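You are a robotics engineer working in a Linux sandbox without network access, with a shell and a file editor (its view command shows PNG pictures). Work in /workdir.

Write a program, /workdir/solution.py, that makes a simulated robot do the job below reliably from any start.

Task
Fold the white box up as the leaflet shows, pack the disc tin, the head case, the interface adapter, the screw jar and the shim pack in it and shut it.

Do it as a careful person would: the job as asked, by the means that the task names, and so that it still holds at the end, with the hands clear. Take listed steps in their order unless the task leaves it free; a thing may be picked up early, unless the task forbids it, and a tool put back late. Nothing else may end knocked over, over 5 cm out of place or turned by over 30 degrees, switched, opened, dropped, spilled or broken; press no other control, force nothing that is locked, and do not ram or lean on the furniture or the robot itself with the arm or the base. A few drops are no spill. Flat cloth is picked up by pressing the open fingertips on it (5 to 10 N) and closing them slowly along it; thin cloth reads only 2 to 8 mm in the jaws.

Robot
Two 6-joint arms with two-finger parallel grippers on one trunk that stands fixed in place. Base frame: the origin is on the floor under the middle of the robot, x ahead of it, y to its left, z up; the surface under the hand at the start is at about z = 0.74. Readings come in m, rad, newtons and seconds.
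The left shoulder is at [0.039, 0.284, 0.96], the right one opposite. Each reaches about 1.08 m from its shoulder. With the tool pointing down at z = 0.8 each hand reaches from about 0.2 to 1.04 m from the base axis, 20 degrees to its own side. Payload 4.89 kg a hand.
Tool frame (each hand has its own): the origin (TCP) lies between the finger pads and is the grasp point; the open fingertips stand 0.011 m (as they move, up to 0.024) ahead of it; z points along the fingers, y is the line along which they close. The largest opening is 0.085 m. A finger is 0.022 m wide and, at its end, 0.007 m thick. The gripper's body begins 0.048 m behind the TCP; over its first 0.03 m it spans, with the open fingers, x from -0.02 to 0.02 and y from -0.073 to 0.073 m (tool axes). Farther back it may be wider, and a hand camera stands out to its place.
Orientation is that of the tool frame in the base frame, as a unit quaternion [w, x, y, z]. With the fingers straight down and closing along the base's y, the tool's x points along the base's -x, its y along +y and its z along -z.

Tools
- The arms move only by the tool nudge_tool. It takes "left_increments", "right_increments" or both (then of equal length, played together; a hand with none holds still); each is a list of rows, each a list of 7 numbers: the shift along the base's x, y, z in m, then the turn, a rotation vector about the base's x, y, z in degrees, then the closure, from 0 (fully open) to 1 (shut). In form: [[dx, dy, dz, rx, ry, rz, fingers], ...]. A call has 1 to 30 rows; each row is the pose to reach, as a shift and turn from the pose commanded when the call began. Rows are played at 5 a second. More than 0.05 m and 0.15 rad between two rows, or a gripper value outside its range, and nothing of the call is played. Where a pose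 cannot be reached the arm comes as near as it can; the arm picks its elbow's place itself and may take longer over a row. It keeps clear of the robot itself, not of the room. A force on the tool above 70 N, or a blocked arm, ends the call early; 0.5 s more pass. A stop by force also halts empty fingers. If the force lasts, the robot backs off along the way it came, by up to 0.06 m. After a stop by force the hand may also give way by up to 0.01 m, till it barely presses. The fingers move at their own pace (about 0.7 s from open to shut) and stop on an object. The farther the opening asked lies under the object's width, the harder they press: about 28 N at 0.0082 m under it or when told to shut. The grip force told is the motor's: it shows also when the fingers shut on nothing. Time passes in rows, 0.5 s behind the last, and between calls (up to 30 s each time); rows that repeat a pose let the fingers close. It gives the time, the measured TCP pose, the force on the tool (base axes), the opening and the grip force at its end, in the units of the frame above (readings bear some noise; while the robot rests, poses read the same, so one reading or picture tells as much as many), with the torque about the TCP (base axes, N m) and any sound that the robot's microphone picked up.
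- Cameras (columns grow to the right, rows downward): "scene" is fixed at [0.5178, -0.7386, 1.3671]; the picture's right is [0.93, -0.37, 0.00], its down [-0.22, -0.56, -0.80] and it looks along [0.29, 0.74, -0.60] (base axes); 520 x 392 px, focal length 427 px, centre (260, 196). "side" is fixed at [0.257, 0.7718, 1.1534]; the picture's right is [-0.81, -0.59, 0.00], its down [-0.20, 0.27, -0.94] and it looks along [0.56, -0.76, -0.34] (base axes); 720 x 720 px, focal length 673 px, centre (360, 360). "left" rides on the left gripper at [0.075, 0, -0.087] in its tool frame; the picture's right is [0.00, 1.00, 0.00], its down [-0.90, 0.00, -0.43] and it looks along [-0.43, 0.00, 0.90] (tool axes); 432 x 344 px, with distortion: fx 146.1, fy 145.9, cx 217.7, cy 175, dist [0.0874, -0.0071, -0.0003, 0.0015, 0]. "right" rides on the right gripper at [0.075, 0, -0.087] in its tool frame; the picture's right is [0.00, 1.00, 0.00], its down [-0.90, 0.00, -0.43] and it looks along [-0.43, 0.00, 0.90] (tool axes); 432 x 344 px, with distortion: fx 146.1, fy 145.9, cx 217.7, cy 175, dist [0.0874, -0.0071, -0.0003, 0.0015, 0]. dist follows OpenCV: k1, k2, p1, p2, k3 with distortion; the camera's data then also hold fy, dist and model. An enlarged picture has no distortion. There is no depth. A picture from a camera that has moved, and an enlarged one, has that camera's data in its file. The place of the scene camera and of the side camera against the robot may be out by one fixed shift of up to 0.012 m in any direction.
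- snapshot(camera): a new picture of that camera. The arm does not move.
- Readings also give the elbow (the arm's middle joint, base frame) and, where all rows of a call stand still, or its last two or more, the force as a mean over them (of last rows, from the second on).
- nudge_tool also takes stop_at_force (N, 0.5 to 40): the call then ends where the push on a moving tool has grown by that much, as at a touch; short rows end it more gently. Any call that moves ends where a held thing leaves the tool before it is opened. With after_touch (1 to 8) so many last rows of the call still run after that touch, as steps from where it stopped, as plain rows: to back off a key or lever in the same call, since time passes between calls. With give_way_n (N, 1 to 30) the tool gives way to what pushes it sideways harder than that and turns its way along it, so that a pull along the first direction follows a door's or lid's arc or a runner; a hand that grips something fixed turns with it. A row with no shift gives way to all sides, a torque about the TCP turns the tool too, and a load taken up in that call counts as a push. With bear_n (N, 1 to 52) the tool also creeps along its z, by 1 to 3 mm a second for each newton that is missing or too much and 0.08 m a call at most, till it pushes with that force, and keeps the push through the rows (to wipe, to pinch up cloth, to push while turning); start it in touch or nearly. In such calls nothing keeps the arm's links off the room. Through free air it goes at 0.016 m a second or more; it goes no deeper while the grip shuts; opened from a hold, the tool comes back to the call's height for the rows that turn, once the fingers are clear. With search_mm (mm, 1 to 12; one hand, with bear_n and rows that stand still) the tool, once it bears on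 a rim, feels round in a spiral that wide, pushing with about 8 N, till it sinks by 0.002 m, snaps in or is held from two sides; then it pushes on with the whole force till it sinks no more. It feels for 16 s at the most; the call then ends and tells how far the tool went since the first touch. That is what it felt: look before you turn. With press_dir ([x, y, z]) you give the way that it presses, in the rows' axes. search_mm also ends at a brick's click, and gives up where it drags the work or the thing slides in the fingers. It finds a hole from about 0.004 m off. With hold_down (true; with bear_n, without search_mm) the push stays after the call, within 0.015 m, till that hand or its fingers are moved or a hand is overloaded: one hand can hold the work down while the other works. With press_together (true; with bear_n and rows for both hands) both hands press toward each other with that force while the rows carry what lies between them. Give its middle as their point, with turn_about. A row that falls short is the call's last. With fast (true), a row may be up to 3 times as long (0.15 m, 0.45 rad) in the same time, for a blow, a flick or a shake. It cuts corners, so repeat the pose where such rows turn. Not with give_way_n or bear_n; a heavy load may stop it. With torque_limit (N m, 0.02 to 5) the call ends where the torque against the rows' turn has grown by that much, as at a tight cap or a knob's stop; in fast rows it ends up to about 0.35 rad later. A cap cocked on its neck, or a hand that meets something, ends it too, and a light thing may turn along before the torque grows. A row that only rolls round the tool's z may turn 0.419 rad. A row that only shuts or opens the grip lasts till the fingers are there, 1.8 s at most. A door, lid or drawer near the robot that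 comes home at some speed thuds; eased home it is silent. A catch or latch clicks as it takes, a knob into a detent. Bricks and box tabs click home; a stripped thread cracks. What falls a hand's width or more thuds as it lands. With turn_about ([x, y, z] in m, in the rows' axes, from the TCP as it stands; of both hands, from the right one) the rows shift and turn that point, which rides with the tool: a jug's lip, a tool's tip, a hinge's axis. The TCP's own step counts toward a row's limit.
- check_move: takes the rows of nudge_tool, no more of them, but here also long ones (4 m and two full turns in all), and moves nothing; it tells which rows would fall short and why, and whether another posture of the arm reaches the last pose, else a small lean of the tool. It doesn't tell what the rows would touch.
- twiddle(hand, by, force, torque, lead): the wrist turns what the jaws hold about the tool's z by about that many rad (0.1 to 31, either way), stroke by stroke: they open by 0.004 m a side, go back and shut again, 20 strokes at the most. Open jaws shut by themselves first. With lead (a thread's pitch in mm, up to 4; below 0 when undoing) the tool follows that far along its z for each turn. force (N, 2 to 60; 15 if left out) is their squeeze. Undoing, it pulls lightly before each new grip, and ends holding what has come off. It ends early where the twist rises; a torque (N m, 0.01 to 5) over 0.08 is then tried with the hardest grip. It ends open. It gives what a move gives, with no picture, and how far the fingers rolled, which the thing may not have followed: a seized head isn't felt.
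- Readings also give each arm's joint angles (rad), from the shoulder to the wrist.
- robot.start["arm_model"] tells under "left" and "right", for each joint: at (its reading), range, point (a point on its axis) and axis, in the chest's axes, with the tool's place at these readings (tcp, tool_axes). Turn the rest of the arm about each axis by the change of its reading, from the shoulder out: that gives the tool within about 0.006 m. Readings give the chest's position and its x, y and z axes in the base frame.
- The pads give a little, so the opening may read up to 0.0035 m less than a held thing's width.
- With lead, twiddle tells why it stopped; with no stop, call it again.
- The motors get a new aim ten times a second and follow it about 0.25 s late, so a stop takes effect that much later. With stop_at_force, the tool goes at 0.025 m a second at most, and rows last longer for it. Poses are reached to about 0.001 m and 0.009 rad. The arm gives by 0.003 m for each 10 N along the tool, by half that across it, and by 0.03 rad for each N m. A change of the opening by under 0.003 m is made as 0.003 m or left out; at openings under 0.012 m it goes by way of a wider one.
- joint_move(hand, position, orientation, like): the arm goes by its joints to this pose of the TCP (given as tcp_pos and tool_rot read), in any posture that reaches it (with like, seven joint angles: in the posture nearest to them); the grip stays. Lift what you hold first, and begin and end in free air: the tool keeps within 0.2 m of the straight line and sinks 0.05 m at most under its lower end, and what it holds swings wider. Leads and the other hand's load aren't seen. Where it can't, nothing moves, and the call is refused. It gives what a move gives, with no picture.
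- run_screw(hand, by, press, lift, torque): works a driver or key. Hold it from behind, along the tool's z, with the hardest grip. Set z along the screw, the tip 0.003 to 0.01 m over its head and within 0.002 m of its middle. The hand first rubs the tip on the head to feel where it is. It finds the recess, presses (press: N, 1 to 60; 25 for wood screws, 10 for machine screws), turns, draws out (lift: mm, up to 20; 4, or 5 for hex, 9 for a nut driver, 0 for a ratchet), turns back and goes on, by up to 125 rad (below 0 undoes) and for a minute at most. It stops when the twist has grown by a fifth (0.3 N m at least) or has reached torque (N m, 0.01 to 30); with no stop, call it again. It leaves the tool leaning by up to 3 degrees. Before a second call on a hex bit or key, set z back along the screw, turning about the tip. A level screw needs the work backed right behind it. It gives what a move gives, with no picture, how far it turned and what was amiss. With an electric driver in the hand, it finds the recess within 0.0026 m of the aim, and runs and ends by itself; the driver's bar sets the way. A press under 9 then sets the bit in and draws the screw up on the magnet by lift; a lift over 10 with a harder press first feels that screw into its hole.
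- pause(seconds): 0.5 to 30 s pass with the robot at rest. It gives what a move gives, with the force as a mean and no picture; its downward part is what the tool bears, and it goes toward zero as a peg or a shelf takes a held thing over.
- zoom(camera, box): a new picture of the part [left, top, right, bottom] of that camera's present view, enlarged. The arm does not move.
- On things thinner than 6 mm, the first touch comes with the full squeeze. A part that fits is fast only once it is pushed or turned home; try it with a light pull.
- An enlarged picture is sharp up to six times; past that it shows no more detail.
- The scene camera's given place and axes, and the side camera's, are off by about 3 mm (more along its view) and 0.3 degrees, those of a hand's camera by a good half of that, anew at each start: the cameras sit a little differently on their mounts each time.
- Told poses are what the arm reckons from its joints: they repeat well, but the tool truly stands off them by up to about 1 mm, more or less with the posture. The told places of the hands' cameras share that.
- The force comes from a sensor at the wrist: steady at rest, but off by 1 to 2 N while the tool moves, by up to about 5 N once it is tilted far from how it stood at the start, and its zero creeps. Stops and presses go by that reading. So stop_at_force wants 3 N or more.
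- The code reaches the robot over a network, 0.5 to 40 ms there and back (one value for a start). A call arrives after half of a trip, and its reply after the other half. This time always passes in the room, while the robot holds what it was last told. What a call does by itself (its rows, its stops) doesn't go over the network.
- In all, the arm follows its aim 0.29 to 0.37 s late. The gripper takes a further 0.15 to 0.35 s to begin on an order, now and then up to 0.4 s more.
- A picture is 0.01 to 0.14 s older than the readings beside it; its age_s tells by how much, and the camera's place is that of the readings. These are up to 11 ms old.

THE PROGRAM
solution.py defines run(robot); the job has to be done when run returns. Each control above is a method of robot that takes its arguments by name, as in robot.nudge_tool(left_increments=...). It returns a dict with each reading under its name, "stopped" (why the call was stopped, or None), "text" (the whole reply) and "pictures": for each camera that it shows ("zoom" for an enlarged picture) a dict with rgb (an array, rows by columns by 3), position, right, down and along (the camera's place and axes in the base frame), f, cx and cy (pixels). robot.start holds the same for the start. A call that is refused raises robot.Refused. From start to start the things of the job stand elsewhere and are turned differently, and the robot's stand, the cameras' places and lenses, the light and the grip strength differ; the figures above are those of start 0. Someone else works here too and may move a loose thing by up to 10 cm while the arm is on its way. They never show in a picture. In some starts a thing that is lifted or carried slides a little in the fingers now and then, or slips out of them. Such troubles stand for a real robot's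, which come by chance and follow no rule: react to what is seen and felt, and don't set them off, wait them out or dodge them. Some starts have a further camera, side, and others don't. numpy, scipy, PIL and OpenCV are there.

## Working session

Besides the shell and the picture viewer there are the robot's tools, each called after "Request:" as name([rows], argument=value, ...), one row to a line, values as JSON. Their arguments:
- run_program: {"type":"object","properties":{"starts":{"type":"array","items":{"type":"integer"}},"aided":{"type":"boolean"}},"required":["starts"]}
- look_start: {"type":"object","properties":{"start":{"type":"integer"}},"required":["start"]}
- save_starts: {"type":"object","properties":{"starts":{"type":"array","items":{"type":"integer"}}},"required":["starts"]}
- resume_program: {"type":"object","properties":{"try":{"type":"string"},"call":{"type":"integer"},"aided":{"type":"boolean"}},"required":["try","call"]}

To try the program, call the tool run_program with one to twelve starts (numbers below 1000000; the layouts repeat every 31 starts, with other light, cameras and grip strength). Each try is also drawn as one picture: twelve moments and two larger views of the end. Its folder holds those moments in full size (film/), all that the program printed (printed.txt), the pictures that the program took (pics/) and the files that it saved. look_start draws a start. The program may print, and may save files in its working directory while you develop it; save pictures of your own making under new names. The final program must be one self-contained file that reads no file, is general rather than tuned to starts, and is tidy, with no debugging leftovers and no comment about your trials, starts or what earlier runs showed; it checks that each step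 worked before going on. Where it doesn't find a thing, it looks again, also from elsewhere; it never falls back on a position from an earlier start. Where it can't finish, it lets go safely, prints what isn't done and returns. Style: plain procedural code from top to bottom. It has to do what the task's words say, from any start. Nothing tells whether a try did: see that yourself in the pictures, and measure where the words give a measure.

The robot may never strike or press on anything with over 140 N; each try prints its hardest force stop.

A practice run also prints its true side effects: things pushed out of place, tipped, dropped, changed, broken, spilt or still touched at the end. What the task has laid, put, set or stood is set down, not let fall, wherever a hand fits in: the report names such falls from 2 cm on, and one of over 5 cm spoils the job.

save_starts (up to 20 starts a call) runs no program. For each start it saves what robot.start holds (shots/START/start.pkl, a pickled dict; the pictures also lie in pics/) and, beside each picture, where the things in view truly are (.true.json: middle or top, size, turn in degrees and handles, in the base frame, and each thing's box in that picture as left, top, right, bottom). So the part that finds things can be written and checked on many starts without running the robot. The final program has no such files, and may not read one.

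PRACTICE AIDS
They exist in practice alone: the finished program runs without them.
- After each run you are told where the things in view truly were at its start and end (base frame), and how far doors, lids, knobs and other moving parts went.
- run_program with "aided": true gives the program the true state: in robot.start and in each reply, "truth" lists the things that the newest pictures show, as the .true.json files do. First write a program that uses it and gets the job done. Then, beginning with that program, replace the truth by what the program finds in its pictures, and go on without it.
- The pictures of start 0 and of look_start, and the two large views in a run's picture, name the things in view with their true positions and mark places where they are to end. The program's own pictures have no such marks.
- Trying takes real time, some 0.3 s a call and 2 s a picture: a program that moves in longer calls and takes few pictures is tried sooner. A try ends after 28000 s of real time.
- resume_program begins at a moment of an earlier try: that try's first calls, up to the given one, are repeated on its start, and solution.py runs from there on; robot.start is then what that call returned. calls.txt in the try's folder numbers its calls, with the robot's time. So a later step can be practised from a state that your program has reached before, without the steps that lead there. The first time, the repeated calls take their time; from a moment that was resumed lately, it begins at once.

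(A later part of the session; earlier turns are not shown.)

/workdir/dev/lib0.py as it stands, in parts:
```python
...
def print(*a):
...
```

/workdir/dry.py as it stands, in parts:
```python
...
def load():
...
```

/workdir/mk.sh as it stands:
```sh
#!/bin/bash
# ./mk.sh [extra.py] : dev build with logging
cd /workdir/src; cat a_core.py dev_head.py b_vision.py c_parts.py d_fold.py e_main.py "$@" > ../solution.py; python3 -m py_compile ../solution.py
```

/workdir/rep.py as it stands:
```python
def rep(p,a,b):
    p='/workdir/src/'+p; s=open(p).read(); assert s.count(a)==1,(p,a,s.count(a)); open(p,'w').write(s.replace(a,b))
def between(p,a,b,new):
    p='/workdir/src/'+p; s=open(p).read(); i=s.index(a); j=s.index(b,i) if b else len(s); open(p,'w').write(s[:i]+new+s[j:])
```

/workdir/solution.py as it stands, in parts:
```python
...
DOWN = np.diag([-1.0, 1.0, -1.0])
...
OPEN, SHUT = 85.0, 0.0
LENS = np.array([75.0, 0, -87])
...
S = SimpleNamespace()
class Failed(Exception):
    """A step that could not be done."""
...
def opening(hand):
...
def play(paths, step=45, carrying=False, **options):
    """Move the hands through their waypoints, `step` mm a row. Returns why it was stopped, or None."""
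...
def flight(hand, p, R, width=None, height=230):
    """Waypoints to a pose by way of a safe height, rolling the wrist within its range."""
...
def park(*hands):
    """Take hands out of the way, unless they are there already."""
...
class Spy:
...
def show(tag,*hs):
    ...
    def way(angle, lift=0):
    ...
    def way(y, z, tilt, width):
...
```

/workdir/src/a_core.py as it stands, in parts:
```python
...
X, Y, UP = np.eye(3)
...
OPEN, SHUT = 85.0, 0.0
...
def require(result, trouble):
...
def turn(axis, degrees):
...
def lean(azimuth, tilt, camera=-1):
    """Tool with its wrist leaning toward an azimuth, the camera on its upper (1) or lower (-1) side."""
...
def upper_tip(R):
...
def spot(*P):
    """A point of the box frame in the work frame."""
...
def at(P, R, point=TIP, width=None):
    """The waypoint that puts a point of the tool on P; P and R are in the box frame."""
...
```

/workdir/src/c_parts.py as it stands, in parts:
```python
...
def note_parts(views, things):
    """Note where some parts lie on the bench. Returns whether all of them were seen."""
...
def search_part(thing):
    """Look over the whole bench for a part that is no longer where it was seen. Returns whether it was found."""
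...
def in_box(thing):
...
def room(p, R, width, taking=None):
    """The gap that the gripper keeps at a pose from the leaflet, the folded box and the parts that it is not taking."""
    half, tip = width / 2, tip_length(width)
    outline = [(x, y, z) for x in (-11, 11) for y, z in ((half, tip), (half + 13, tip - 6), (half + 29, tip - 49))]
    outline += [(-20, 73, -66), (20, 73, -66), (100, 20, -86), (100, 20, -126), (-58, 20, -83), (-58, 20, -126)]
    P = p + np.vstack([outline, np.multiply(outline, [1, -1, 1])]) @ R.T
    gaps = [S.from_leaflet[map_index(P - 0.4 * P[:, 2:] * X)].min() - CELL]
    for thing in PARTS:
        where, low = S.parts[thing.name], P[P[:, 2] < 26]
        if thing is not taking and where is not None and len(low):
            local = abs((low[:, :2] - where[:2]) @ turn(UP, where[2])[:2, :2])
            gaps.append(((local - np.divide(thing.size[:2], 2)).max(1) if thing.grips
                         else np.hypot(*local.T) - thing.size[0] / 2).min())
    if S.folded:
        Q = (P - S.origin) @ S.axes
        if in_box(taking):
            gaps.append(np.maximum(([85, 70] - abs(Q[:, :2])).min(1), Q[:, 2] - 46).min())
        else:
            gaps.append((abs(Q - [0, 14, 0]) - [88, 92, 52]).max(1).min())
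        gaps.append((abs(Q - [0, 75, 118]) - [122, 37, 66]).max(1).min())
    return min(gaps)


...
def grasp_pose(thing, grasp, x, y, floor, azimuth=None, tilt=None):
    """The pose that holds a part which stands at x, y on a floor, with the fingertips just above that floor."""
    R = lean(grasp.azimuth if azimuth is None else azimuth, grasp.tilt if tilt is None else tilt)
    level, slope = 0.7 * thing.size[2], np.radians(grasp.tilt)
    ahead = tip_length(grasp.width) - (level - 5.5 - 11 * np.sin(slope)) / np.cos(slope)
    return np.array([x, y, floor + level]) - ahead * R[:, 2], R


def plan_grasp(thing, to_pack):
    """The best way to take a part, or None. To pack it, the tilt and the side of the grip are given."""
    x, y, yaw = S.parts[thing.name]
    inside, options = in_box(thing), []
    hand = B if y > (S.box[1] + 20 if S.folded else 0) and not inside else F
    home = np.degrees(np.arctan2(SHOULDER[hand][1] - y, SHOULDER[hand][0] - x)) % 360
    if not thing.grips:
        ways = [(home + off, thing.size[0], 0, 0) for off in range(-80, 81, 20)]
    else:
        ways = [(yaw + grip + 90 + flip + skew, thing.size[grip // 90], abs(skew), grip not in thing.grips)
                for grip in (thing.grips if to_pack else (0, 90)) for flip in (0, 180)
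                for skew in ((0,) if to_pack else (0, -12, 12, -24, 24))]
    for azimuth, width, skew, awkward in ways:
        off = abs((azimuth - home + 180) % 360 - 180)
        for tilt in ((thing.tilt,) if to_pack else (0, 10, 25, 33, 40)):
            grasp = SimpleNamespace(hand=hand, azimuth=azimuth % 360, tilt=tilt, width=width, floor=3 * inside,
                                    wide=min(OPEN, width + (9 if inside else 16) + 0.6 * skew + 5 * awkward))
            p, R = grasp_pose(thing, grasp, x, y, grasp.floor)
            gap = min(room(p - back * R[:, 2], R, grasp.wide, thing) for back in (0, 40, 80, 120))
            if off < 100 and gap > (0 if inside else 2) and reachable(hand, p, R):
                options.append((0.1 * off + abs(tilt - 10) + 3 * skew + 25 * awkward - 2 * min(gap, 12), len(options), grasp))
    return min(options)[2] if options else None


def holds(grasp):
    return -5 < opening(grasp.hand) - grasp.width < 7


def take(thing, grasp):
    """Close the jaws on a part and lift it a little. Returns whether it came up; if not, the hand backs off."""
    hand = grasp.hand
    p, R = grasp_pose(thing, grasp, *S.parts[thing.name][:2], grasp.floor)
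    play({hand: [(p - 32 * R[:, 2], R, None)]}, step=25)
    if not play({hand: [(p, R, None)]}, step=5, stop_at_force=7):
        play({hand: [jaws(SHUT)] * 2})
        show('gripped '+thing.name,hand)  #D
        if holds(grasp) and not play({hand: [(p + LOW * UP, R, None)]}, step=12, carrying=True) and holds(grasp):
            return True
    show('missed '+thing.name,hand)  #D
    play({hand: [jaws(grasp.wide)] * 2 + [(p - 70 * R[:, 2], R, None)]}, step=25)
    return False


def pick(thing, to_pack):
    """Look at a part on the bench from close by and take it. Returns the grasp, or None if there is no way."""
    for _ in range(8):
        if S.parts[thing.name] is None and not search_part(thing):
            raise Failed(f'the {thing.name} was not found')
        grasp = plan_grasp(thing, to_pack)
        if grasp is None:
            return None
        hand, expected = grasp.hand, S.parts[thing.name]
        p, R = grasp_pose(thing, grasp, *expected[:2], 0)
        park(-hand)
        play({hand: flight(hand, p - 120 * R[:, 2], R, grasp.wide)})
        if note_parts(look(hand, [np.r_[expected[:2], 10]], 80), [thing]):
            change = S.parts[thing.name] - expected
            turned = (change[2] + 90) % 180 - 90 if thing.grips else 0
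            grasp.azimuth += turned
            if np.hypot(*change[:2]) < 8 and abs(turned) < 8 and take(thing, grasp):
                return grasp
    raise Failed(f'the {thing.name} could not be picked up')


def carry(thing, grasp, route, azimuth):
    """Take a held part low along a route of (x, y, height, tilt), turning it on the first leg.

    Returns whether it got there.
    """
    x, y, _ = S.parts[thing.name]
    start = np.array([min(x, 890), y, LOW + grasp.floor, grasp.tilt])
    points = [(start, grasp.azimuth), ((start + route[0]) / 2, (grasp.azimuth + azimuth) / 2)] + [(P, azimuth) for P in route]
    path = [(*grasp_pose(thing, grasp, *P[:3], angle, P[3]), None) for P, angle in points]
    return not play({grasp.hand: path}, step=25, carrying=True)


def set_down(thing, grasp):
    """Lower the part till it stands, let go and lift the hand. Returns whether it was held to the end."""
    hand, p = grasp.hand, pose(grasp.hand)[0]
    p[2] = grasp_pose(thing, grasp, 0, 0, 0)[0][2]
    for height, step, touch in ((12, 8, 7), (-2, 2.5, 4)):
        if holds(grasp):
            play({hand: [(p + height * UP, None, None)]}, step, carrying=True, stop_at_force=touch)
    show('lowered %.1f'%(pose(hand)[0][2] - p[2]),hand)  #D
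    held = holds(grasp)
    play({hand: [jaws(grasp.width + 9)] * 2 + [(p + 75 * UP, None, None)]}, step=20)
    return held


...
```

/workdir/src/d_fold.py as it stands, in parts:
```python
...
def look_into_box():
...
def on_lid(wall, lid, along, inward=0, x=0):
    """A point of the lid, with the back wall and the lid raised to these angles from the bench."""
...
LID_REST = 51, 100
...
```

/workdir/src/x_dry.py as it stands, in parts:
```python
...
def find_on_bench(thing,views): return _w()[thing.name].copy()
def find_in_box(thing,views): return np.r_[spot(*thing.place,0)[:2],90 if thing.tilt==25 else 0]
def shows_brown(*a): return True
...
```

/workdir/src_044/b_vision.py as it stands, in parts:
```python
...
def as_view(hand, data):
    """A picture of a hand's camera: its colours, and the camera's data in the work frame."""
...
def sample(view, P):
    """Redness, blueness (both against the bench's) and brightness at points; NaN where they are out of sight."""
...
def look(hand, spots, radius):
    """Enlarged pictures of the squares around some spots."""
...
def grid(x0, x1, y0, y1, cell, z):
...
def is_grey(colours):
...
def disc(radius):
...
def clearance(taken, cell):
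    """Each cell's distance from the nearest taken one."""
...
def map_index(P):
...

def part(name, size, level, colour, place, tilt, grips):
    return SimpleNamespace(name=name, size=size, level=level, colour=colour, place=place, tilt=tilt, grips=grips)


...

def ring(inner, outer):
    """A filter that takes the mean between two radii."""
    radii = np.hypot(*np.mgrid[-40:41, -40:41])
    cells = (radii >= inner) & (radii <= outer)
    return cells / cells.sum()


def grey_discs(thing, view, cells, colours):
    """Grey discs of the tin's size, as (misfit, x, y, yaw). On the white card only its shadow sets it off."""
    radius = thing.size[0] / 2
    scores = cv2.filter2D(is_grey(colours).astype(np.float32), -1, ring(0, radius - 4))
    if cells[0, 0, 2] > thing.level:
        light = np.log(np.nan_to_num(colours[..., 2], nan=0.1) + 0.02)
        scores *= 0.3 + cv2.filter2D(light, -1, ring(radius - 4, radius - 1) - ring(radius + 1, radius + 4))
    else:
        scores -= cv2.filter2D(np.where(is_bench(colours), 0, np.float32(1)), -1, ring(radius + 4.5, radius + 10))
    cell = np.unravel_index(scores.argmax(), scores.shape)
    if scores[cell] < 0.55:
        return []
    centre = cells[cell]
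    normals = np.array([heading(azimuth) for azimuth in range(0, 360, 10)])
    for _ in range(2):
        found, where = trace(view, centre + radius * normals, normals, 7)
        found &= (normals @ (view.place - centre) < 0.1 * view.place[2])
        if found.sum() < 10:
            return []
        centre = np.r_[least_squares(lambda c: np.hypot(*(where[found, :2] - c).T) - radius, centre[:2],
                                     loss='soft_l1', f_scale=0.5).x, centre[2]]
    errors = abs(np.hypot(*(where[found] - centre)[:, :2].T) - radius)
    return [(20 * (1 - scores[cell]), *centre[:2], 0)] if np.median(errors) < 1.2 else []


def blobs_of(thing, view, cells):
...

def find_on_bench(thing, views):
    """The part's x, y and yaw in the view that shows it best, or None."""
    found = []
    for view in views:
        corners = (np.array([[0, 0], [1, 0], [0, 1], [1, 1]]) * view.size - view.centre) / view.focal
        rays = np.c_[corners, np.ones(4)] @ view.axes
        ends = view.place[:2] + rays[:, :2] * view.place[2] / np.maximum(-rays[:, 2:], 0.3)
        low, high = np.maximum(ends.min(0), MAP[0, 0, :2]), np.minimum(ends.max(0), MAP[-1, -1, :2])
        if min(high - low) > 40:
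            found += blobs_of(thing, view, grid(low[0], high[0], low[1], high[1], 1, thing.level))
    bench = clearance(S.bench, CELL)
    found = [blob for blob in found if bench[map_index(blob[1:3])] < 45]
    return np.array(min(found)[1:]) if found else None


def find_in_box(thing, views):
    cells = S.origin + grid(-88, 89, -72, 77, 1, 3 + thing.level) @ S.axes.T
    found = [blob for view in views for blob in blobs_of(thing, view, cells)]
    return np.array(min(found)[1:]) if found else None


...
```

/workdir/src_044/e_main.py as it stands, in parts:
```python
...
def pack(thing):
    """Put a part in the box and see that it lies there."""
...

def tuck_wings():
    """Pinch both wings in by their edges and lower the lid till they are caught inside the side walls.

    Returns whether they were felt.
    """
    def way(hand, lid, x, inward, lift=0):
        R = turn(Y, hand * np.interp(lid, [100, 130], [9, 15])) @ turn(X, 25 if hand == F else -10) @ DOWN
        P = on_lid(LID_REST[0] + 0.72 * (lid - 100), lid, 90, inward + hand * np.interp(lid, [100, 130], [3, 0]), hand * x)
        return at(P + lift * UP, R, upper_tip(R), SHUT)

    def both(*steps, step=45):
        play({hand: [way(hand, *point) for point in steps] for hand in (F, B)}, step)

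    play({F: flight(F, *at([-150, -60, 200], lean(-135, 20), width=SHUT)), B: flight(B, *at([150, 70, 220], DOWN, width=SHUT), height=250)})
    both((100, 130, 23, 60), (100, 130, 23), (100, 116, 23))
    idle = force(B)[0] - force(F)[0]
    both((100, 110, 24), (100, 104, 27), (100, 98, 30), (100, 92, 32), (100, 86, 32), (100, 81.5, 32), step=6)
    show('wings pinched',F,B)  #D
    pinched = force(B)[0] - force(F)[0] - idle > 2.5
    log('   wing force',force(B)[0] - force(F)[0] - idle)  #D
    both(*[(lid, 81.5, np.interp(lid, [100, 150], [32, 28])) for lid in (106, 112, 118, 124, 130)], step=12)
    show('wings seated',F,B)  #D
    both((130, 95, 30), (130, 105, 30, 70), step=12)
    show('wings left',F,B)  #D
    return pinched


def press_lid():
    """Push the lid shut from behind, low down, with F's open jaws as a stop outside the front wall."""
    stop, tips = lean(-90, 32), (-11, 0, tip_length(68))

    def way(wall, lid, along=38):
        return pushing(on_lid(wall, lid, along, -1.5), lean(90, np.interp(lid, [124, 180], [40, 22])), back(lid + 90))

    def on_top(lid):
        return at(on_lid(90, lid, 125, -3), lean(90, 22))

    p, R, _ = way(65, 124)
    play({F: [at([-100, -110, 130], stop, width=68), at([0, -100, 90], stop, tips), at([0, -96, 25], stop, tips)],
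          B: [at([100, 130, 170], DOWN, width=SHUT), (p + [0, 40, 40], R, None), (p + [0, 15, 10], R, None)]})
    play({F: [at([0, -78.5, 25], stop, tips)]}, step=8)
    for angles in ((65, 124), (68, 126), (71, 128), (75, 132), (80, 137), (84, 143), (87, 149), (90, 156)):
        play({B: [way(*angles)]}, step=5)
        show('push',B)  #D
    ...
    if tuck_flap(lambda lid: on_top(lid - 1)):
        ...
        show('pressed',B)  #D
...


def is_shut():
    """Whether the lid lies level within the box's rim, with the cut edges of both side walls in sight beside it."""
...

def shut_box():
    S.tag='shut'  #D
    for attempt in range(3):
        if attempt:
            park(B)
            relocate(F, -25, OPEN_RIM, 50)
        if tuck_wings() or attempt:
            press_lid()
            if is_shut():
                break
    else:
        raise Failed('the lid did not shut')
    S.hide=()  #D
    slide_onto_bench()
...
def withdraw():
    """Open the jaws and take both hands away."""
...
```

View /workdir/m.png

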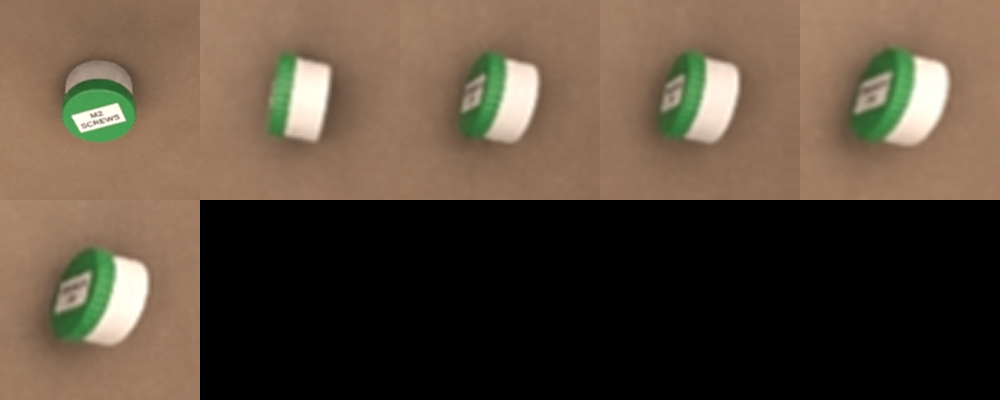

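```bash
cd /workdir; cat > /tmp/e.py <<'EOF'
from rep import *
between('b_vision.py','def part(name','def ring(','''def part(name, sizes, level, colour, place, tilt, grip):
    return SimpleNamespace(name=name, sizes=sizes, size=sizes[0], level=level, colour=colour, place=place, tilt=tilt,
                           grip=grip, dropped=False)


# sizes: length, width and height as the part stands, and as it shows when it has fallen on its side; level: the
# middle height of its coloured body; colour: a test on redness and blueness; place and tilt: where it goes in the
# box and how far the tool leans there, to clear the lid and the front wall; grip: whether the jaws close along (0)
# or across (90) it there.
PARTS = [
    part('screw jar', [(32, 32, 21), (32, 8, 32)], 17, lambda r, b: (r < -0.35) & (b < 0.05) & (b > r), (-47, 30), 25, 0),
    part('shim pack', [(42, 24, 16), (42, 16, 24)], 8,
         lambda r, b: (r > 0.22) & (b > -0.15) & (b < 0.02 + 0.45 * r), (0, 30), 25, 90),
    part('interface adapter', [(46, 32, 16), (46, 16, 32)], 8, lambda r, b: (r < -0.15) & (b > 0.31), (47, 28), 25, 90),
    part('disc tin', [(53, 53, 17)], 17, None, (-36, -24), 15, 0),
    part('head case', [(48, 36, 18), (48, 18, 36)], 15, lambda r, b: (r > 0.08) & (b > 0.13) & (b > 0.55 * r), (38, -30), 15, 0),
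]


def is_round(thing):
    return thing.size[0] == thing.size[1]


def on_its_side(thing):
    return thing.size != thing.sizes[0]


def coloured_blobs(thing, view, cells, colours):
    """Blobs of a part's colour and about its size, as (misfit, x, y, yaw, size)."""
    mask = cv2.morphologyEx(thing.colour(colours[..., 0], colours[..., 1]).astype(np.uint8), cv2.MORPH_OPEN, disc(1))
    hidden = clearance(np.isnan(colours[..., 0]), 1) < 3
    blobs = []
    for contour in cv2.findContours(cv2.morphologyEx(mask, cv2.MORPH_CLOSE, disc(8)), cv2.RETR_EXTERNAL,
                                    cv2.CHAIN_APPROX_NONE)[0]:
        columns, rows = contour[:, 0].T
        (x, y), sides, yaw = cv2.minAreaRect(cells[rows, columns, :2].astype(np.float32))
        slope = np.hypot(*(view.place[:2] - [x, y])) / view.place[2]
        for size in thing.sizes[:1 + thing.dropped]:
            excess = np.sort(sides)[::-1] + 1 - size[:2]
            if excess.min() > -7 and excess.max() < 7 + max(16, size[2]) * slope and not hidden[rows, columns].any():
                blobs.append((abs(excess).sum() + 10 * slope, x, y, yaw + 90 * (sides[1] > sides[0]), size))
    return blobs


''')
rep('b_vision.py','''"""Grey discs of the tin's size, as (misfit, x, y, yaw). On''','''"""Grey discs of the tin's size, as (misfit, x, y, yaw, size). On''')
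rep('b_vision.py','*centre[:2], 0)] if','*centre[:2], 0, thing.size)] if')
rep('b_vision.py','''def find_on_bench(''','''def best_blob(thing, blobs):
    """The x, y and yaw of the blob that fits best, or None. Notes which way up the part lies."""
    if not blobs:
        return None
    _, *where, thing.size = min(blobs)
    return np.array(where)


def find_on_bench(''')
rep('b_vision.py','''    """The part's x, y and yaw in the view that shows it best, or None."""\n''','')
rep('b_vision.py','''    found = [blob for blob in found if bench[map_index(blob[1:3])] < 45]
    return np.array(min(found)[1:]) if found else None
''','''    return best_blob(thing, [blob for blob in found if bench[map_index(blob[1:3])] < 45])
''')
rep('b_vision.py','''    found = [blob for view in views for blob in blobs_of(thing, view, cells)]
    return np.array(min(found)[1:]) if found else None
''','''    return best_blob(thing, [blob for view in views for blob in blobs_of(thing, view, cells)])
''')
rep('c_parts.py','''            gaps.append(((local - np.divide(thing.size[:2], 2)).max(1) if thing.grips
                         else np.hypot(*local.T) - thing.size[0] / 2).min())
''','''            gaps.append((np.hypot(*local.T) - thing.size[0] / 2 if is_round(thing)
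                         else (local - np.divide(thing.size[:2], 2)).max(1)).min())
''')
rep('c_parts.py','''def plan_grasp(''','''def nearer_hand(thing):
    return B if S.parts[thing.name][1] > (S.box[1] + 20 if S.folded else 0) and not in_box(thing) else F


def plan_grasp(''')
rep('c_parts.py','''    inside, options = in_box(thing), []
    hand = B if y > (S.box[1] + 20 if S.folded else 0) and not inside else F
''','''    hand, inside, options = nearer_hand(thing), in_box(thing), []
''')
rep('c_parts.py','    if not thing.grips:\n','    if is_round(thing):\n')
rep('c_parts.py','''abs(skew), grip not in thing.grips)
                for grip in (thing.grips if to_pack else (0, 90)) for flip''','''abs(skew), grip != thing.grip)
                for grip in ([thing.grip] if to_pack or on_its_side(thing) else (0, 90)) for flip''')
rep('c_parts.py','''    return -5 < opening(grasp.hand) - grasp.width < 7
''','''    return 11 < opening(grasp.hand) < grasp.width + 7
''')
rep('c_parts.py','''    show('missed '+thing.name,hand)  #D
''','''    show('missed '+thing.name,hand)  #D
    thing.dropped = True
''')
between('c_parts.py','def pick(thing','def carry(','''def look_down_on(thing):
    """Look at a part from straight above, where it shows which way up it lies. Returns whether it was seen."""
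    hand, (x, y, _) = nearer_hand(thing), S.parts[thing.name]
    park(-hand)
    play({hand: flight(hand, np.array([x, y, 320]) - DOWN @ LENS, DOWN, OPEN)})
    return note_parts(look(hand, [np.array([x, y, 10])], 100), [thing])


def still_there(thing, grasp):
    """Take a last look from the pose before the grasp, and correct the grasp. Returns whether it can be made."""
    expected = S.parts[thing.name]
    if not note_parts(look(grasp.hand, [np.r_[expected[:2], 10]], 80), [thing]):
        return False
    change = S.parts[thing.name] - expected
    turned = 0 if is_round(thing) else (change[2] + 90) % 180 - 90
    grasp.azimuth += turned
    return np.hypot(*change[:2]) < 8 and abs(turned) < 8


def pick(thing, to_pack):
    """Take a part from the bench. Returns the grasp, or None if there is no way."""
    for _ in range(8):
        if S.parts[thing.name] is None and not search_part(thing):
            raise Failed(f'the {thing.name} was not found')
        if thing.dropped and not look_down_on(thing):
            continue
        grasp = plan_grasp(thing, to_pack)
        if grasp is None:
            return None
        p, R = grasp_pose(thing, grasp, *S.parts[thing.name][:2], 0)
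        park(-grasp.hand)
        play({grasp.hand: flight(grasp.hand, p - 120 * R[:, 2], R, grasp.wide)})
        if (on_its_side(thing) or still_there(thing, grasp)) and take(thing, grasp):
            return grasp
    raise Failed(f'the {thing.name} could not be picked up')


''')
rep('c_parts.py','''    held = holds(grasp)
''','''    held = holds(grasp)
    thing.dropped |= not held
''')
EOF
python3 /tmp/e.py; ./mk.sh; grep -n "grips" solution.py; python3 - <<'EOF'
import pickle,numpy as np,importlib.util,os,cv2
os.chdir('/tmp'); sp=importlib.util.spec_from_file_location('sol','/workdir/solution.py'); m=importlib.util.module_from_spec(sp); sp.loader.exec_module(m)
P=pickle.load(open('/workdir/runs/053_start28/pics.pkl','rb')); ST=pickle.load(open('/workdir/runs/053_start28/states.pkl','rb'))
for t in m.PARTS: t.dropped=True
for e in P:
    if e['k']=='zoom' and (e['n']==288 or 290<e['n']<356):
        vars(m.S).update(ST[e['n']-1]); m.S.reply=e['reply']; hand=1 if (e['kw']['camera']=='left')==(m.S.mirror[1]>0) else -1
        v=m.as_view(hand,e['reply']['pictures']['zoom'])
        for t in m.PARTS:
            w=m.find_on_bench(t,[v])
            if w is not None and (t.name=='screw jar' or m.on_its_side(t)): print(e['n'],t.name,w,t.size,e['truth'][t.name]['centre'])
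EOF
```

```text
288 screw jar [ 778.6 -239.7  180. ] (32, 32, 21) [0.777, -0.24, 0.75]
304 screw jar [ 739.9 -239.8  168.1] (32, 8, 32) [0.741, -0.233, 0.756]
322 screw jar [ 740.1 -238.6  168.7] (32, 8, 32) [0.741, -0.233, 0.756]
323 screw jar [ 740.  -238.6  170.5] (32, 8, 32) [0.741, -0.233, 0.756]
340 screw jar [ 740.  -238.4  172.9] (32, 8, 32) [0.741, -0.233, 0.756]
341 screw jar [ 740.  -238.3  173.3] (32, 8, 32) [0.741, -0.233, 0.756]
```

```bash
cd /workdir; cat > src/x1.py <<'EOF'
def body():
    PARTS[0].dropped=True; S.parts['screw jar']=None
    for thing in PARTS: pack(thing)
    shut_box(); withdraw()
EOF
python3 res.py 053_start28 300 x1.py
```

```text
(no output)
```

Request:
resume_program(try="053_start28", call=300, aided=true)

```text
start 28: the program ran to its end; ended at 900 s after 228 calls; force stops 0; side effects: none; picture: runs/054_start28/film.png
truly, at the start (base frame, m): white box middle [0.809, 0.114, 0.741], turned 18.0 degrees; disc tin middle [0.617, 0.139, 0.748], turned 33.0 degrees; white box inside top [0.809, 0.115, 0.743], turned 18.0 degrees; head case middle [0.645, 0.468, 0.749], turned 106.0 degrees; interface adapter middle [0.791, -0.125, 0.748], turned 3.0 degrees; screw jar middle [0.777, -0.24, 0.75], turned 125.0 degrees; shim pack middle [0.626, -0.285, 0.748], turned 72.0 degrees; white box left lid wing middle [0.653, 0.273, 0.741], turned to 0.0 degrees (shut 90.0, open 0.0); white box left back ear middle [0.673, 0.175, 0.741], turned to 0.0 degrees (shut 90.0, open 0.0); white box lid middle [0.749, 0.3, 0.741], turned to 0.0 degrees (shut 90.0, open 0.0); white box back wall middle [0.778, 0.21, 0.741], turned to -0.0 degrees (shut 90.0, open 0.0); white box left side middle [0.704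, 0.08, 0.741], turned to 0.0 degrees (shut 90.0, open 0.0); white box lid flap middle [0.721, 0.387, 0.741], turned to 0.0 degrees (shut 90.0, open 0.0); white box right lid wing middle [0.844, 0.334, 0.741], turned to 0.0 degrees (shut 90.0, open 0.0); white box right back ear middle [0.884, 0.243, 0.741], turned to 0.0 degrees (shut 90.0, open 0.0); white box left front ear middle [0.736, -0.018, 0.741], turned to -0.0 degrees (shut 90.0, open 0.0)
truly, at the end (base frame, m): white box middle [0.695, 0.016, 0.741], turned 11.0 degrees; disc tin middle [0.665, -0.014, 0.751], turned 159.0 degrees; white box inside top [0.694, 0.017, 0.743], turned 11.0 degrees; head case middle [0.739, -0.008, 0.752], turned -170.0 degrees; interface adapter middle [0.735, 0.052, 0.751], turned 100.0 degrees; screw jar middle [0.637, 0.042, 0.759], turned 6.0 degrees; shim pack middle [0.69, 0.045, 0.751], turned 101.0 degrees; white box left lid wing middle [0.583, 0.098, 0.853], turned to -51.9 degrees (shut 90.0, open 0.0); white box lid middle [0.677, 0.104, 0.847], turned to 56.6 degrees (shut 90.0, open 0.0); white box lid flap middle [0.684, 0.068, 0.908], turned to 97.8 degrees (shut 90.0, open 0.0); white box right lid wing middle [0.767, 0.134, 0.853], turned to -49.2 degrees (shut 90.0, open 0.0); white box back wall middle [0.676, 0.106, 0.76], turned to 48.5 degrees (shut 90.0, open 0.0); white box left back ear middle [0.622, 0.073, 0.765], turned to 96.1 degrees (shut 90.0, open 0.0); white box left front ear middle [0.653, -0.068, 0.765], turned to 89.6 degrees (shut 90.0, open 0.0); white box right back ear middle [0.739, 0.096, 0.765], turned to 96.6 degrees (shut 90.0, open 0.0); white box wall top middle [0.709, -0.056, 0.79], turned to 90.5 degrees (shut 90.0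, open 0.0)
truly, parts that move: white box left lid wing turns from 90 (shut) to 0 (open) degrees: 0 at the start, -98.9 to 92.2 on the way, -51.9 at the end; white box left back ear turns from 90 (shut) to 0 (open) degrees: 0 at the start, -5.1 to 164.3 on the way, 96.1 at the end; white box lid turns from 90 (shut) to 0 (open) degrees: 0 at the start, -1.5 to 99.2 on the way, 56.6 at the end; white box back wall turns from 90 (shut) to 0 (open) degrees: -0 at the start, -1 to 90.7 on the way, 48.5 at the end; white box left side turns from 90 (shut) to 0 (open) degrees: 0 at the start, -0.1 to 137 on the way, 90.2 at the end; white box lid flap turns from 90 (shut) to 0 (open) degrees: 0 at the start, 0 to 165.1 on the way, 97.8 at the end; white box right lid wing turns from 90 (shut) to 0 (open) degrees: 0 at the start, -95.4 to 80 on the way, -49.2 at the end; white box right back ear turns from 90 (shut) to 0 (open) degrees: 0 at the start, -6.3 to 165 on the way, 96.6 at the end
```

```bash
cd /workdir; cat $(ls -d runs/* | tail -1)/log.txt | cut -c1-130 | head -24
```

```text
   found screw jar [ 739.3 -239.3  168.7] [0.741, -0.233, 0.756] -23.0
   found screw jar [ 740.1 -239.5  167.7] [0.741, -0.233, 0.756] -23.0
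[27] gripped screw jar F[  91 -239   31] F[0 1 0] w31.6 g28 [646  -4   0] t0 BaWa 52?,LeLiWi 39?,Li 50?,LiFl 98?,RiLiWi 38
  # 31 ["stopped in row 6 (right hand): the force on the tool changed by as much as was asked; the commanded pose now lies on the 
[31] lowered 4.4 F[-47  26  36] F[1 1 1] w31.6 g28 [646  -4   0] t0 BaWa 49,LeLiWi 39,Li 50,LiFl 98?,RiLiWi 38?
[38] relocated [647.7  -4.1   0.1] 91 [646  -4   0] t0 BaWa 49?,LeLiWi 39?,Li 50,LiFl 98,RiLiWi 38
   in box screw jar [590.7  27.2 173.8] [0.59, 0.032, 0.759] -5.0
   found shim pack [ 626.9 -283.5   71.6] [0.626, -0.285, 0.748] 72.0
[45] gripped shim pack F[ -24 -289   31] F[0 0 1] w24.0 g28 [646  -4   0] t0 BaWa 49?,LeLiWi 39,Li 50,LiFl 98?,RiLiWi 38?
  # 49 ["stopped in row 6 (right hand): the force on the tool changed by as much as was asked; the commanded pose now lies on the 
[49] lowered 2.8 F[ 0 21 34] F[0 1 1] w24.0 g28 [646  -4   0] t0 BaWa 49,LeLiWi 39?,Li 50,LiFl 98?,RiLiWi 38?
[56] relocated [647.5  -4.1   0.1] 92 [646  -4   0] t0 BaWa 49?,LeLiWi 39?,Li 50,LiFl 98,RiLiWi 38
   in box shim pack [647.4  25.4  90.1] [0.647, 0.025, 0.751] 90.0
   found interface adapter [ 761.4 -340.   180. ] [0.761, -0.34, 0.748] 0.0
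[63] gripped interface adapter F[ 105 -337   31] F[-1  0  0] w32.0 g27 [646  -4   0] t0 BaWa 49?,LeLiWi 39,Li 50,LiFl 98,RiLiWi 38
  # 67 ["stopped in row 6 (right hand): the force on the tool changed by as much as was asked; the commanded pose now lies on the 
[67] lowered 4.5 F[47 19 36] F[-2  1  2] w32.0 g28 [646  -4   0] t0 BaWa 49,LeLiWi 39?,Li 50,LiFl 98?,RiLiWi 38
[74] relocated [649.8  -4.2   0.1] 91 [648  -4   0] t0 BaWa 49?,LeLiWi 39?,Li 49,LiFl 98,RiLiWi 38
   in box interface adapter [696.3  22.4  90.1] [0.695, 0.024, 0.751] 90.0
   found disc tin [844.3 442.6   0. ] [0.845, 0.444, 0.748] 60.0
[82] gripped disc tin B[191 447  28] F[ 0  0 -1] w52.8 g27 [648  -4   0] t0 BaWa 49,LeLiWi 39?,Li 49,LiFl 98?,RiLiWi 38
  # 87 ["stopped in row 6 (left hand): the force on the tool changed by as much as was asked; the commanded pose now lies on the r
[87] lowered 3.4 B[-36 -29  31] F[0 0 2] w52.8 g27 [648  -4   0] t0 BaWa 49,LeLiWi 39?,Li 49?,LiFl 98?,RiLiWi 38?
[95] relocated [649.8  -4.    0. ] 89 [648  -4   0] t0 BaWa 49?,LeLiWi 39?,Li 49,LiFl 98,RiLiWi 38
```

```bash
cd /workdir; cat runs/054_start28/log.txt | cut -c1-190 | sed -n '28,62p'; grep -h "wings pinched\|wings left" runs/053_start28/log.txt runs/053_start8/log.txt | cut -c1-190
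```

```text
  # 108 ["stopped in row 6 (left hand): the force on the tool changed by as much as was asked; the commanded pose now lies on the row's line, as far along as the tool got"]
[108] lowered 4.0 B[ 39 -34  33] F[0 0 1] w48.0 g28 [648  -4   0] t0 BaWa 49,LeLiWi 39?,Li 49?,LiFl 98?,RiLiWi 38?
[116] relocated [650.  -4.   0.] 90 [648  -4   0] t0 BaWa 49?,LeLiWi 39?,Li 49,LiFl 98,RiLiWi 38
   in box head case [689.  -33.9   0. ] [0.688, -0.034, 0.752] -180.0
[119] wings pinched F[-96  52 142] F[-3  1  0] w0.0 g17 B[ 97  60 143] F[5 0 0] w0.0 g21 [650   0   2] t0 BaWa 45,LeLiWi 92,Li 49,LiFl 98,RiLiWi 80
   wing force 6.5001978109230105
[120] wings seated F[-97   0 116] F[-1  1  0] w0.0 g17 B[ 97  15 117] F[1 0 2] w0.0 g21 [642   4   7] t0 BaWa 45,LeLiWi 46,Li 67,LiFl 98,RiLiWi 51
[121] wings left F[-121    0  184] F[ 0  0 -1] w0.0 g17 B[122  14 187] F[0 0 0] w0.0 g21 [642   4   7] t0 BaWa 45?,LeLiWi 46,Li 50,LiFl 98,RiLiWi 41
[124] push B[ 0 95 97] F[1 0 0] w0.0 g22 [642   4   7] t0 BaWa 67,LeLiWi 46?,Li 65,LiFl 98?,RiLiWi 41
[125] push B[ 1 91 97] F[2 0 0] w0.0 g22 [642   4   7] t0 BaWa 69,LeLiWi 46?,Li 65,LiFl 98?,RiLiWi 41
[126] push B[-1 86 98] F[ 2  0 -1] w0.0 g21 [642   4   7] t0 BaWa 72,LeLiWi 46?,Li 65,LiFl 98?,RiLiWi 41
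[127] push B[ 0 81 98] F[ 2  1 -1] w0.0 g21 [642   4   7] t0 BaWa 74,LeLiWi 46?,Li 65,LiFl 98?,RiLiWi 41
[128] push B[ 0 74 96] F[2 1 0] w0.0 g22 [642   4   7] t0 BaWa 77,LeLiWi 46?,Li 67,LiFl 98?,RiLiWi 40
[129] push B[ 0 66 95] F[1 2 1] w0.0 g21 [642   2   7] t0 BaWa 78,LeLiWi 46?,Li 72,LiFl 98,RiLiWi 40
[130] push B[ 0 60 91] F[2 4 3] w0.0 g18 [642   1   7] t0 BaWa 78,LeLiWi 46?,Li 78,LiFl 98,RiLiWi 40?
[131] push B[ 0 56 89] F[2 6 5] w0.0 g18 [642   0   7] t0 BaWa 79,LeLiWi 46?,Li 82,LiFl 98,RiLiWi 40?
[134] flap above B[  0 -30 118] F[0 1 1] w0.0 g18 [642   0   7] t0 BaWa 79?,LeLiWi 17,Li 82,LiFl 98,RiLiWi 17
[135] flap in F[  0 -89  77] F[0 1 0] w0.0 g22 [642   0   7] t0 BaWa 79?,LeLiWi 17,Li 82,LiFl 98,RiLiWi 17
[136] flap down F[  0 -89  77] F[0 1 0] w0.0 g21 B[  0 -35 106] F[2 2 2] w0.0 g18 [642   0   7] t0 BaWa 79?,LeLiWi 17,Li 87,LiFl 98,RiLiWi 8
[138] pressed B[  0 -39  80] F[ 0  1 11] w0.0 g18 [642   0   7] t0 BaWa 79?,LeLiWi 17?,Li 98,LiFl 98,RiLiWi -25
[139] borne B[  0 -41  78] F[ 1 -1  6] w0.0 g18 [642   0   7] t0 BaWa 79?,LeLiWi 17?,Li 98,LiFl 98,RiLiWi -27
[146] relocated [645.3  -0.4   6.6] 93 [642   0   7] t0 BaWa 79?,LeLiWi 17?,Li 57,LiFl 98,RiLiWi -5
   brown? (-86.5, -62, 49.5) [-0.12, -0.12, -0.11]
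[152] relocated [643.7   0.    6.7] 89 [642   0   7] t0 BaWa 50?,LeLiWi -5?,Li 57,LiFl 98,RiLiWi -5
[155] wings pinched F[-96  53 142] F[0 1 0] w0.0 g22 B[ 96  61 143] F[2 0 1] w0.0 g21 [636   3  10] t0 BaWa 44,LeLiWi -5,Li 62,LiFl 98
   wing force 1.1274530642395297
[156] wings seated F[-98  -1 115] F[0 1 0] w0.0 g22 B[ 98  15 117] F[2 0 2] w0.0 g21 [636   3  10] t0 BaWa 44,LeLiWi -5,Li 87,LiFl 98,RiLiWi 2
[157] wings left F[-121    0  185] F[0 0 0] w0.0 g21 B[121  14 186] F[0 0 0] w0.0 g21 [636   3  10] t0 BaWa 44?,LeLiWi -5,Li 58,LiFl 98,RiLiWi 2
[160] push B[ 0 94 97] F[ 1  0 -1] w0.0 g21 [636   3  10] t0 BaWa 61,LeLiWi -5?,Li 70,LiFl 98,RiLiWi 2
[161] push B[ 0 91 98] F[ 2  0 -1] w0.0 g22 [636   3  10] t0 BaWa 62,LeLiWi -5?,Li 69,LiFl 98?,RiLiWi 2
[162] push B[ 0 88 97] F[2 0 0] w0.0 g21 [636   3  10] t0 BaWa 64,LeLiWi -5?,Li 70,LiFl 98?,RiLiWi 2
[163] push B[ 0 80 98] F[2 1 0] w0.0 g21 [636   3  10] t0 BaWa 68,LeLiWi -5?,Li 70,LiFl 98?,RiLiWi 2
[164] push B[ 0 73 96] F[1 1 0] w0.0 g21 [636   3  10] t0 BaWa 72,LeLiWi -5?,Li 71,LiFl 98?,RiLiWi 2
[165] push B[ 0 65 93] F[2 0 0] w0.0 g21 [636   3  10] t0 BaWa 76,LeLiWi -5?,Li 74,LiFl 98,RiLiWi 2
[166] push B[ 0 60 90] F[1 0 1] w0.0 g18 [636   3  10] t0 BaWa 78,LeLiWi -5?,Li 79,LiFl 98,RiLiWi 2?
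[436] wings pinched F[-96  53 142] F[-5  2  0] w0.0 g18 B[ 97  61 143] F[4 0 0] w0.0 g18 [648  -3   0] t0 BaWa 48,LeLiWi 94,Li 50,LiFl 98,RiLiWi 89
[438] wings left F[-121   -1  185] F[0 1 0] w0.0 g17 B[122  14 187] F[1 0 0] w0.0 g22 [650  -4   0] t0 BaWa 48?,LeLiWi 84,Li 57,LiFl 98,RiLiWi 84
[380] wings pinched F[-96  53 143] F[-4  1  1] w0.0 g27 B[ 97  61 143] F[ 4 -1  1] w0.0 g28 [642  -1  -1] t0 BaWa 48,LeLiWi 93,Li 50,LiFl 97,RiLiWi 90
[382] wings left F[-120   -1  185] F[2 1 0] w0.0 g23 B[121  14 187] F[ 1 -1  1] w0.0 g28 [642  -1   0] t0 BaWa 48?,LeLiWi 84,Li 58,LiFl 97,RiLiWi 84
```

```bash
cd /workdir; cat > /tmp/e.py <<'EOF'
from rep import *
rep('c_parts.py','level, slope = 0.7 * thing.size[2],','level, slope = 0.7 * min(thing.size[2], 21),')
rep('b_vision.py','(-47, 30)','(-47, 26)'); rep('b_vision.py','(0, 30), 25','(0, 26), 25'); rep('b_vision.py','(47, 28)','(47, 25)')
between('e_main.py','def tuck_wings(','def press_lid(','''def lid_lag():
    """How far the lid's upper edge shows behind the place where it should rest."""
    park(B)
    play({F: flight(F, *at((-10, -25, 320), DOWN, LENS))})
    top = on_lid(*LID_REST, 144.5)
    cells = grid(0, 50, -65, 50, 1, 0)
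    views = require(look(F, [spot(25, *top[1:])], 70), 'the lid is out of sight')
    pale = is_grey(sample(views[0], S.origin + (top + cells) @ S.axes.T)).mean(0) > 0.5
    show('lag %d'%cells[0, pale, 1].max(initial=-65))  #D
    return cells[0, pale, 1].max(initial=-65)


def tuck_wings(lag):
    """Pinch both wings in by their edges and lower the lid till they are caught inside the side walls."""
    def way(hand, lid, x, inward, lift=0):
        early = np.interp(lid, [100, 130], [1, 0])
        R = turn(Y, hand * (15 - 6 * early)) @ turn(X, 25 if hand == F else -10) @ DOWN
        P = on_lid(LID_REST[0] + 0.72 * (lid - 100), lid, 90, inward + 3 * hand * early, hand * x)
        return at(P + 0.68 * lag * early * Y + lift * UP, R, upper_tip(R), SHUT)

    def both(*steps, step=45):
        play({hand: [way(hand, *point) for point in steps] for hand in (F, B)}, step)

    play({F: flight(F, *at([-150, -60, 200], lean(-135, 20), width=SHUT)),
          B: flight(B, *at([150, 70, 220], DOWN, width=SHUT), height=250)})
    both((100, 130, 23, 60), (100, 130, 23), (100, 116, 23))
    both((100, 110, 24), (100, 104, 27), (100, 98, 30), (100, 92, 32), (100, 86, 32), (100, 81.5, 32), step=6)
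    show('wings pinched',F,B)  #D
    both(*[(lid, 81.5, np.interp(lid, [100, 150], [32, 28])) for lid in (106, 112, 118, 124, 130)], step=12)
    show('wings seated',F,B)  #D
    both((130, 95, 30), (130, 105, 30, 70), step=12)
    show('wings left',F,B)  #D


''')
rep('e_main.py','''    play({F: [at([-100, -110, 130], stop, width=68), at([0, -100, 90], stop, tips), at([0, -96, 25], stop, tips)],
          B: [at([100, 130, 170], DOWN, width=SHUT), (p + [0, 40, 40], R, None), (p + [0, 15, 10], R, None)]})
''','''    play({F: flight(F, *at([0, -110, 130], stop, width=68)) + [at([0, -96, 25], stop, tips)],
          B: flight(B, p + [0, 40, 40], R, SHUT) + [(p + [0, 15, 10], R, None)]})
''')
between('e_main.py','def shut_box(',"    S.hide=()",'''def shut_box():
    S.tag='shut'  #D
    for _ in range(6):
        if lid_lag() > -25:
            look_into_box()
            tuck_wings(lid_lag())
        else:
            press_lid()
            if is_shut():
                break
    else:
        raise Failed('the lid did not shut')
''')
EOF
python3 /tmp/e.py; cat >> src/x_dry.py <<'EOF'
_l=[0]
def lid_lag():
    park(B); play({F: flight(F, *at((-10, -25, 320), DOWN, LENS))}); _l[0]+=1
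    return 0 if _l[0]%3 else -45
EOF
sed -i "s/return np.r_\[spot(\*thing.place,0)\[:2\],90 if thing.tilt==25 else 0\]/return np.r_[spot(*thing.place,0)[:2],90 if thing.tilt==25 else 0]/" src/x_dry.py
./mk.sh x_dry.py; (EDGE=630 python3 dry.py 16;  python3 dry.py 0) 2>&1 | grep -v "'l reach': [89]}" | cut -c1-200 | tail -30
cat > src/x1.py <<'EOF'
def body():
    shut_box(); withdraw()
EOF
ls runs/054_start28; sed -n '1,2p;$p' runs/054_start28/calls.txt; python3 res.py 054_start28 116 x1.py
```

```text
layout 16
  aside shim pack [ 731. -227.  157.]
call 77 fold_ear:1110<fold_ears rows 21 {'hands': 10}
calls 335 time 678
layout 0
  aside screw jar [638. 291. -75.]
call 53 fold_far_side:1056<fold_sides rows 16 {'r reach': 9}
call 77 fold_ear:1110<fold_ears rows 21 {'hands': 6}
call 79 fold_ear:1113<fold_ears rows 9 {'hands': 9}
call 99 crease_front_wall:1168<fold_box rows 19 {'l joint4': 2}
call 100 crease_front_wall:1170<fold_box rows 19 {'l joint4': 9}
calls 336 time 677
calls.txt
film
film.png
log.txt
pics
pics.pkl
printed.txt
solution.py
states.pkl
1 2.3 s nudge_tool
2 3.4 s pause
528 899.8 s nudge_tool
```

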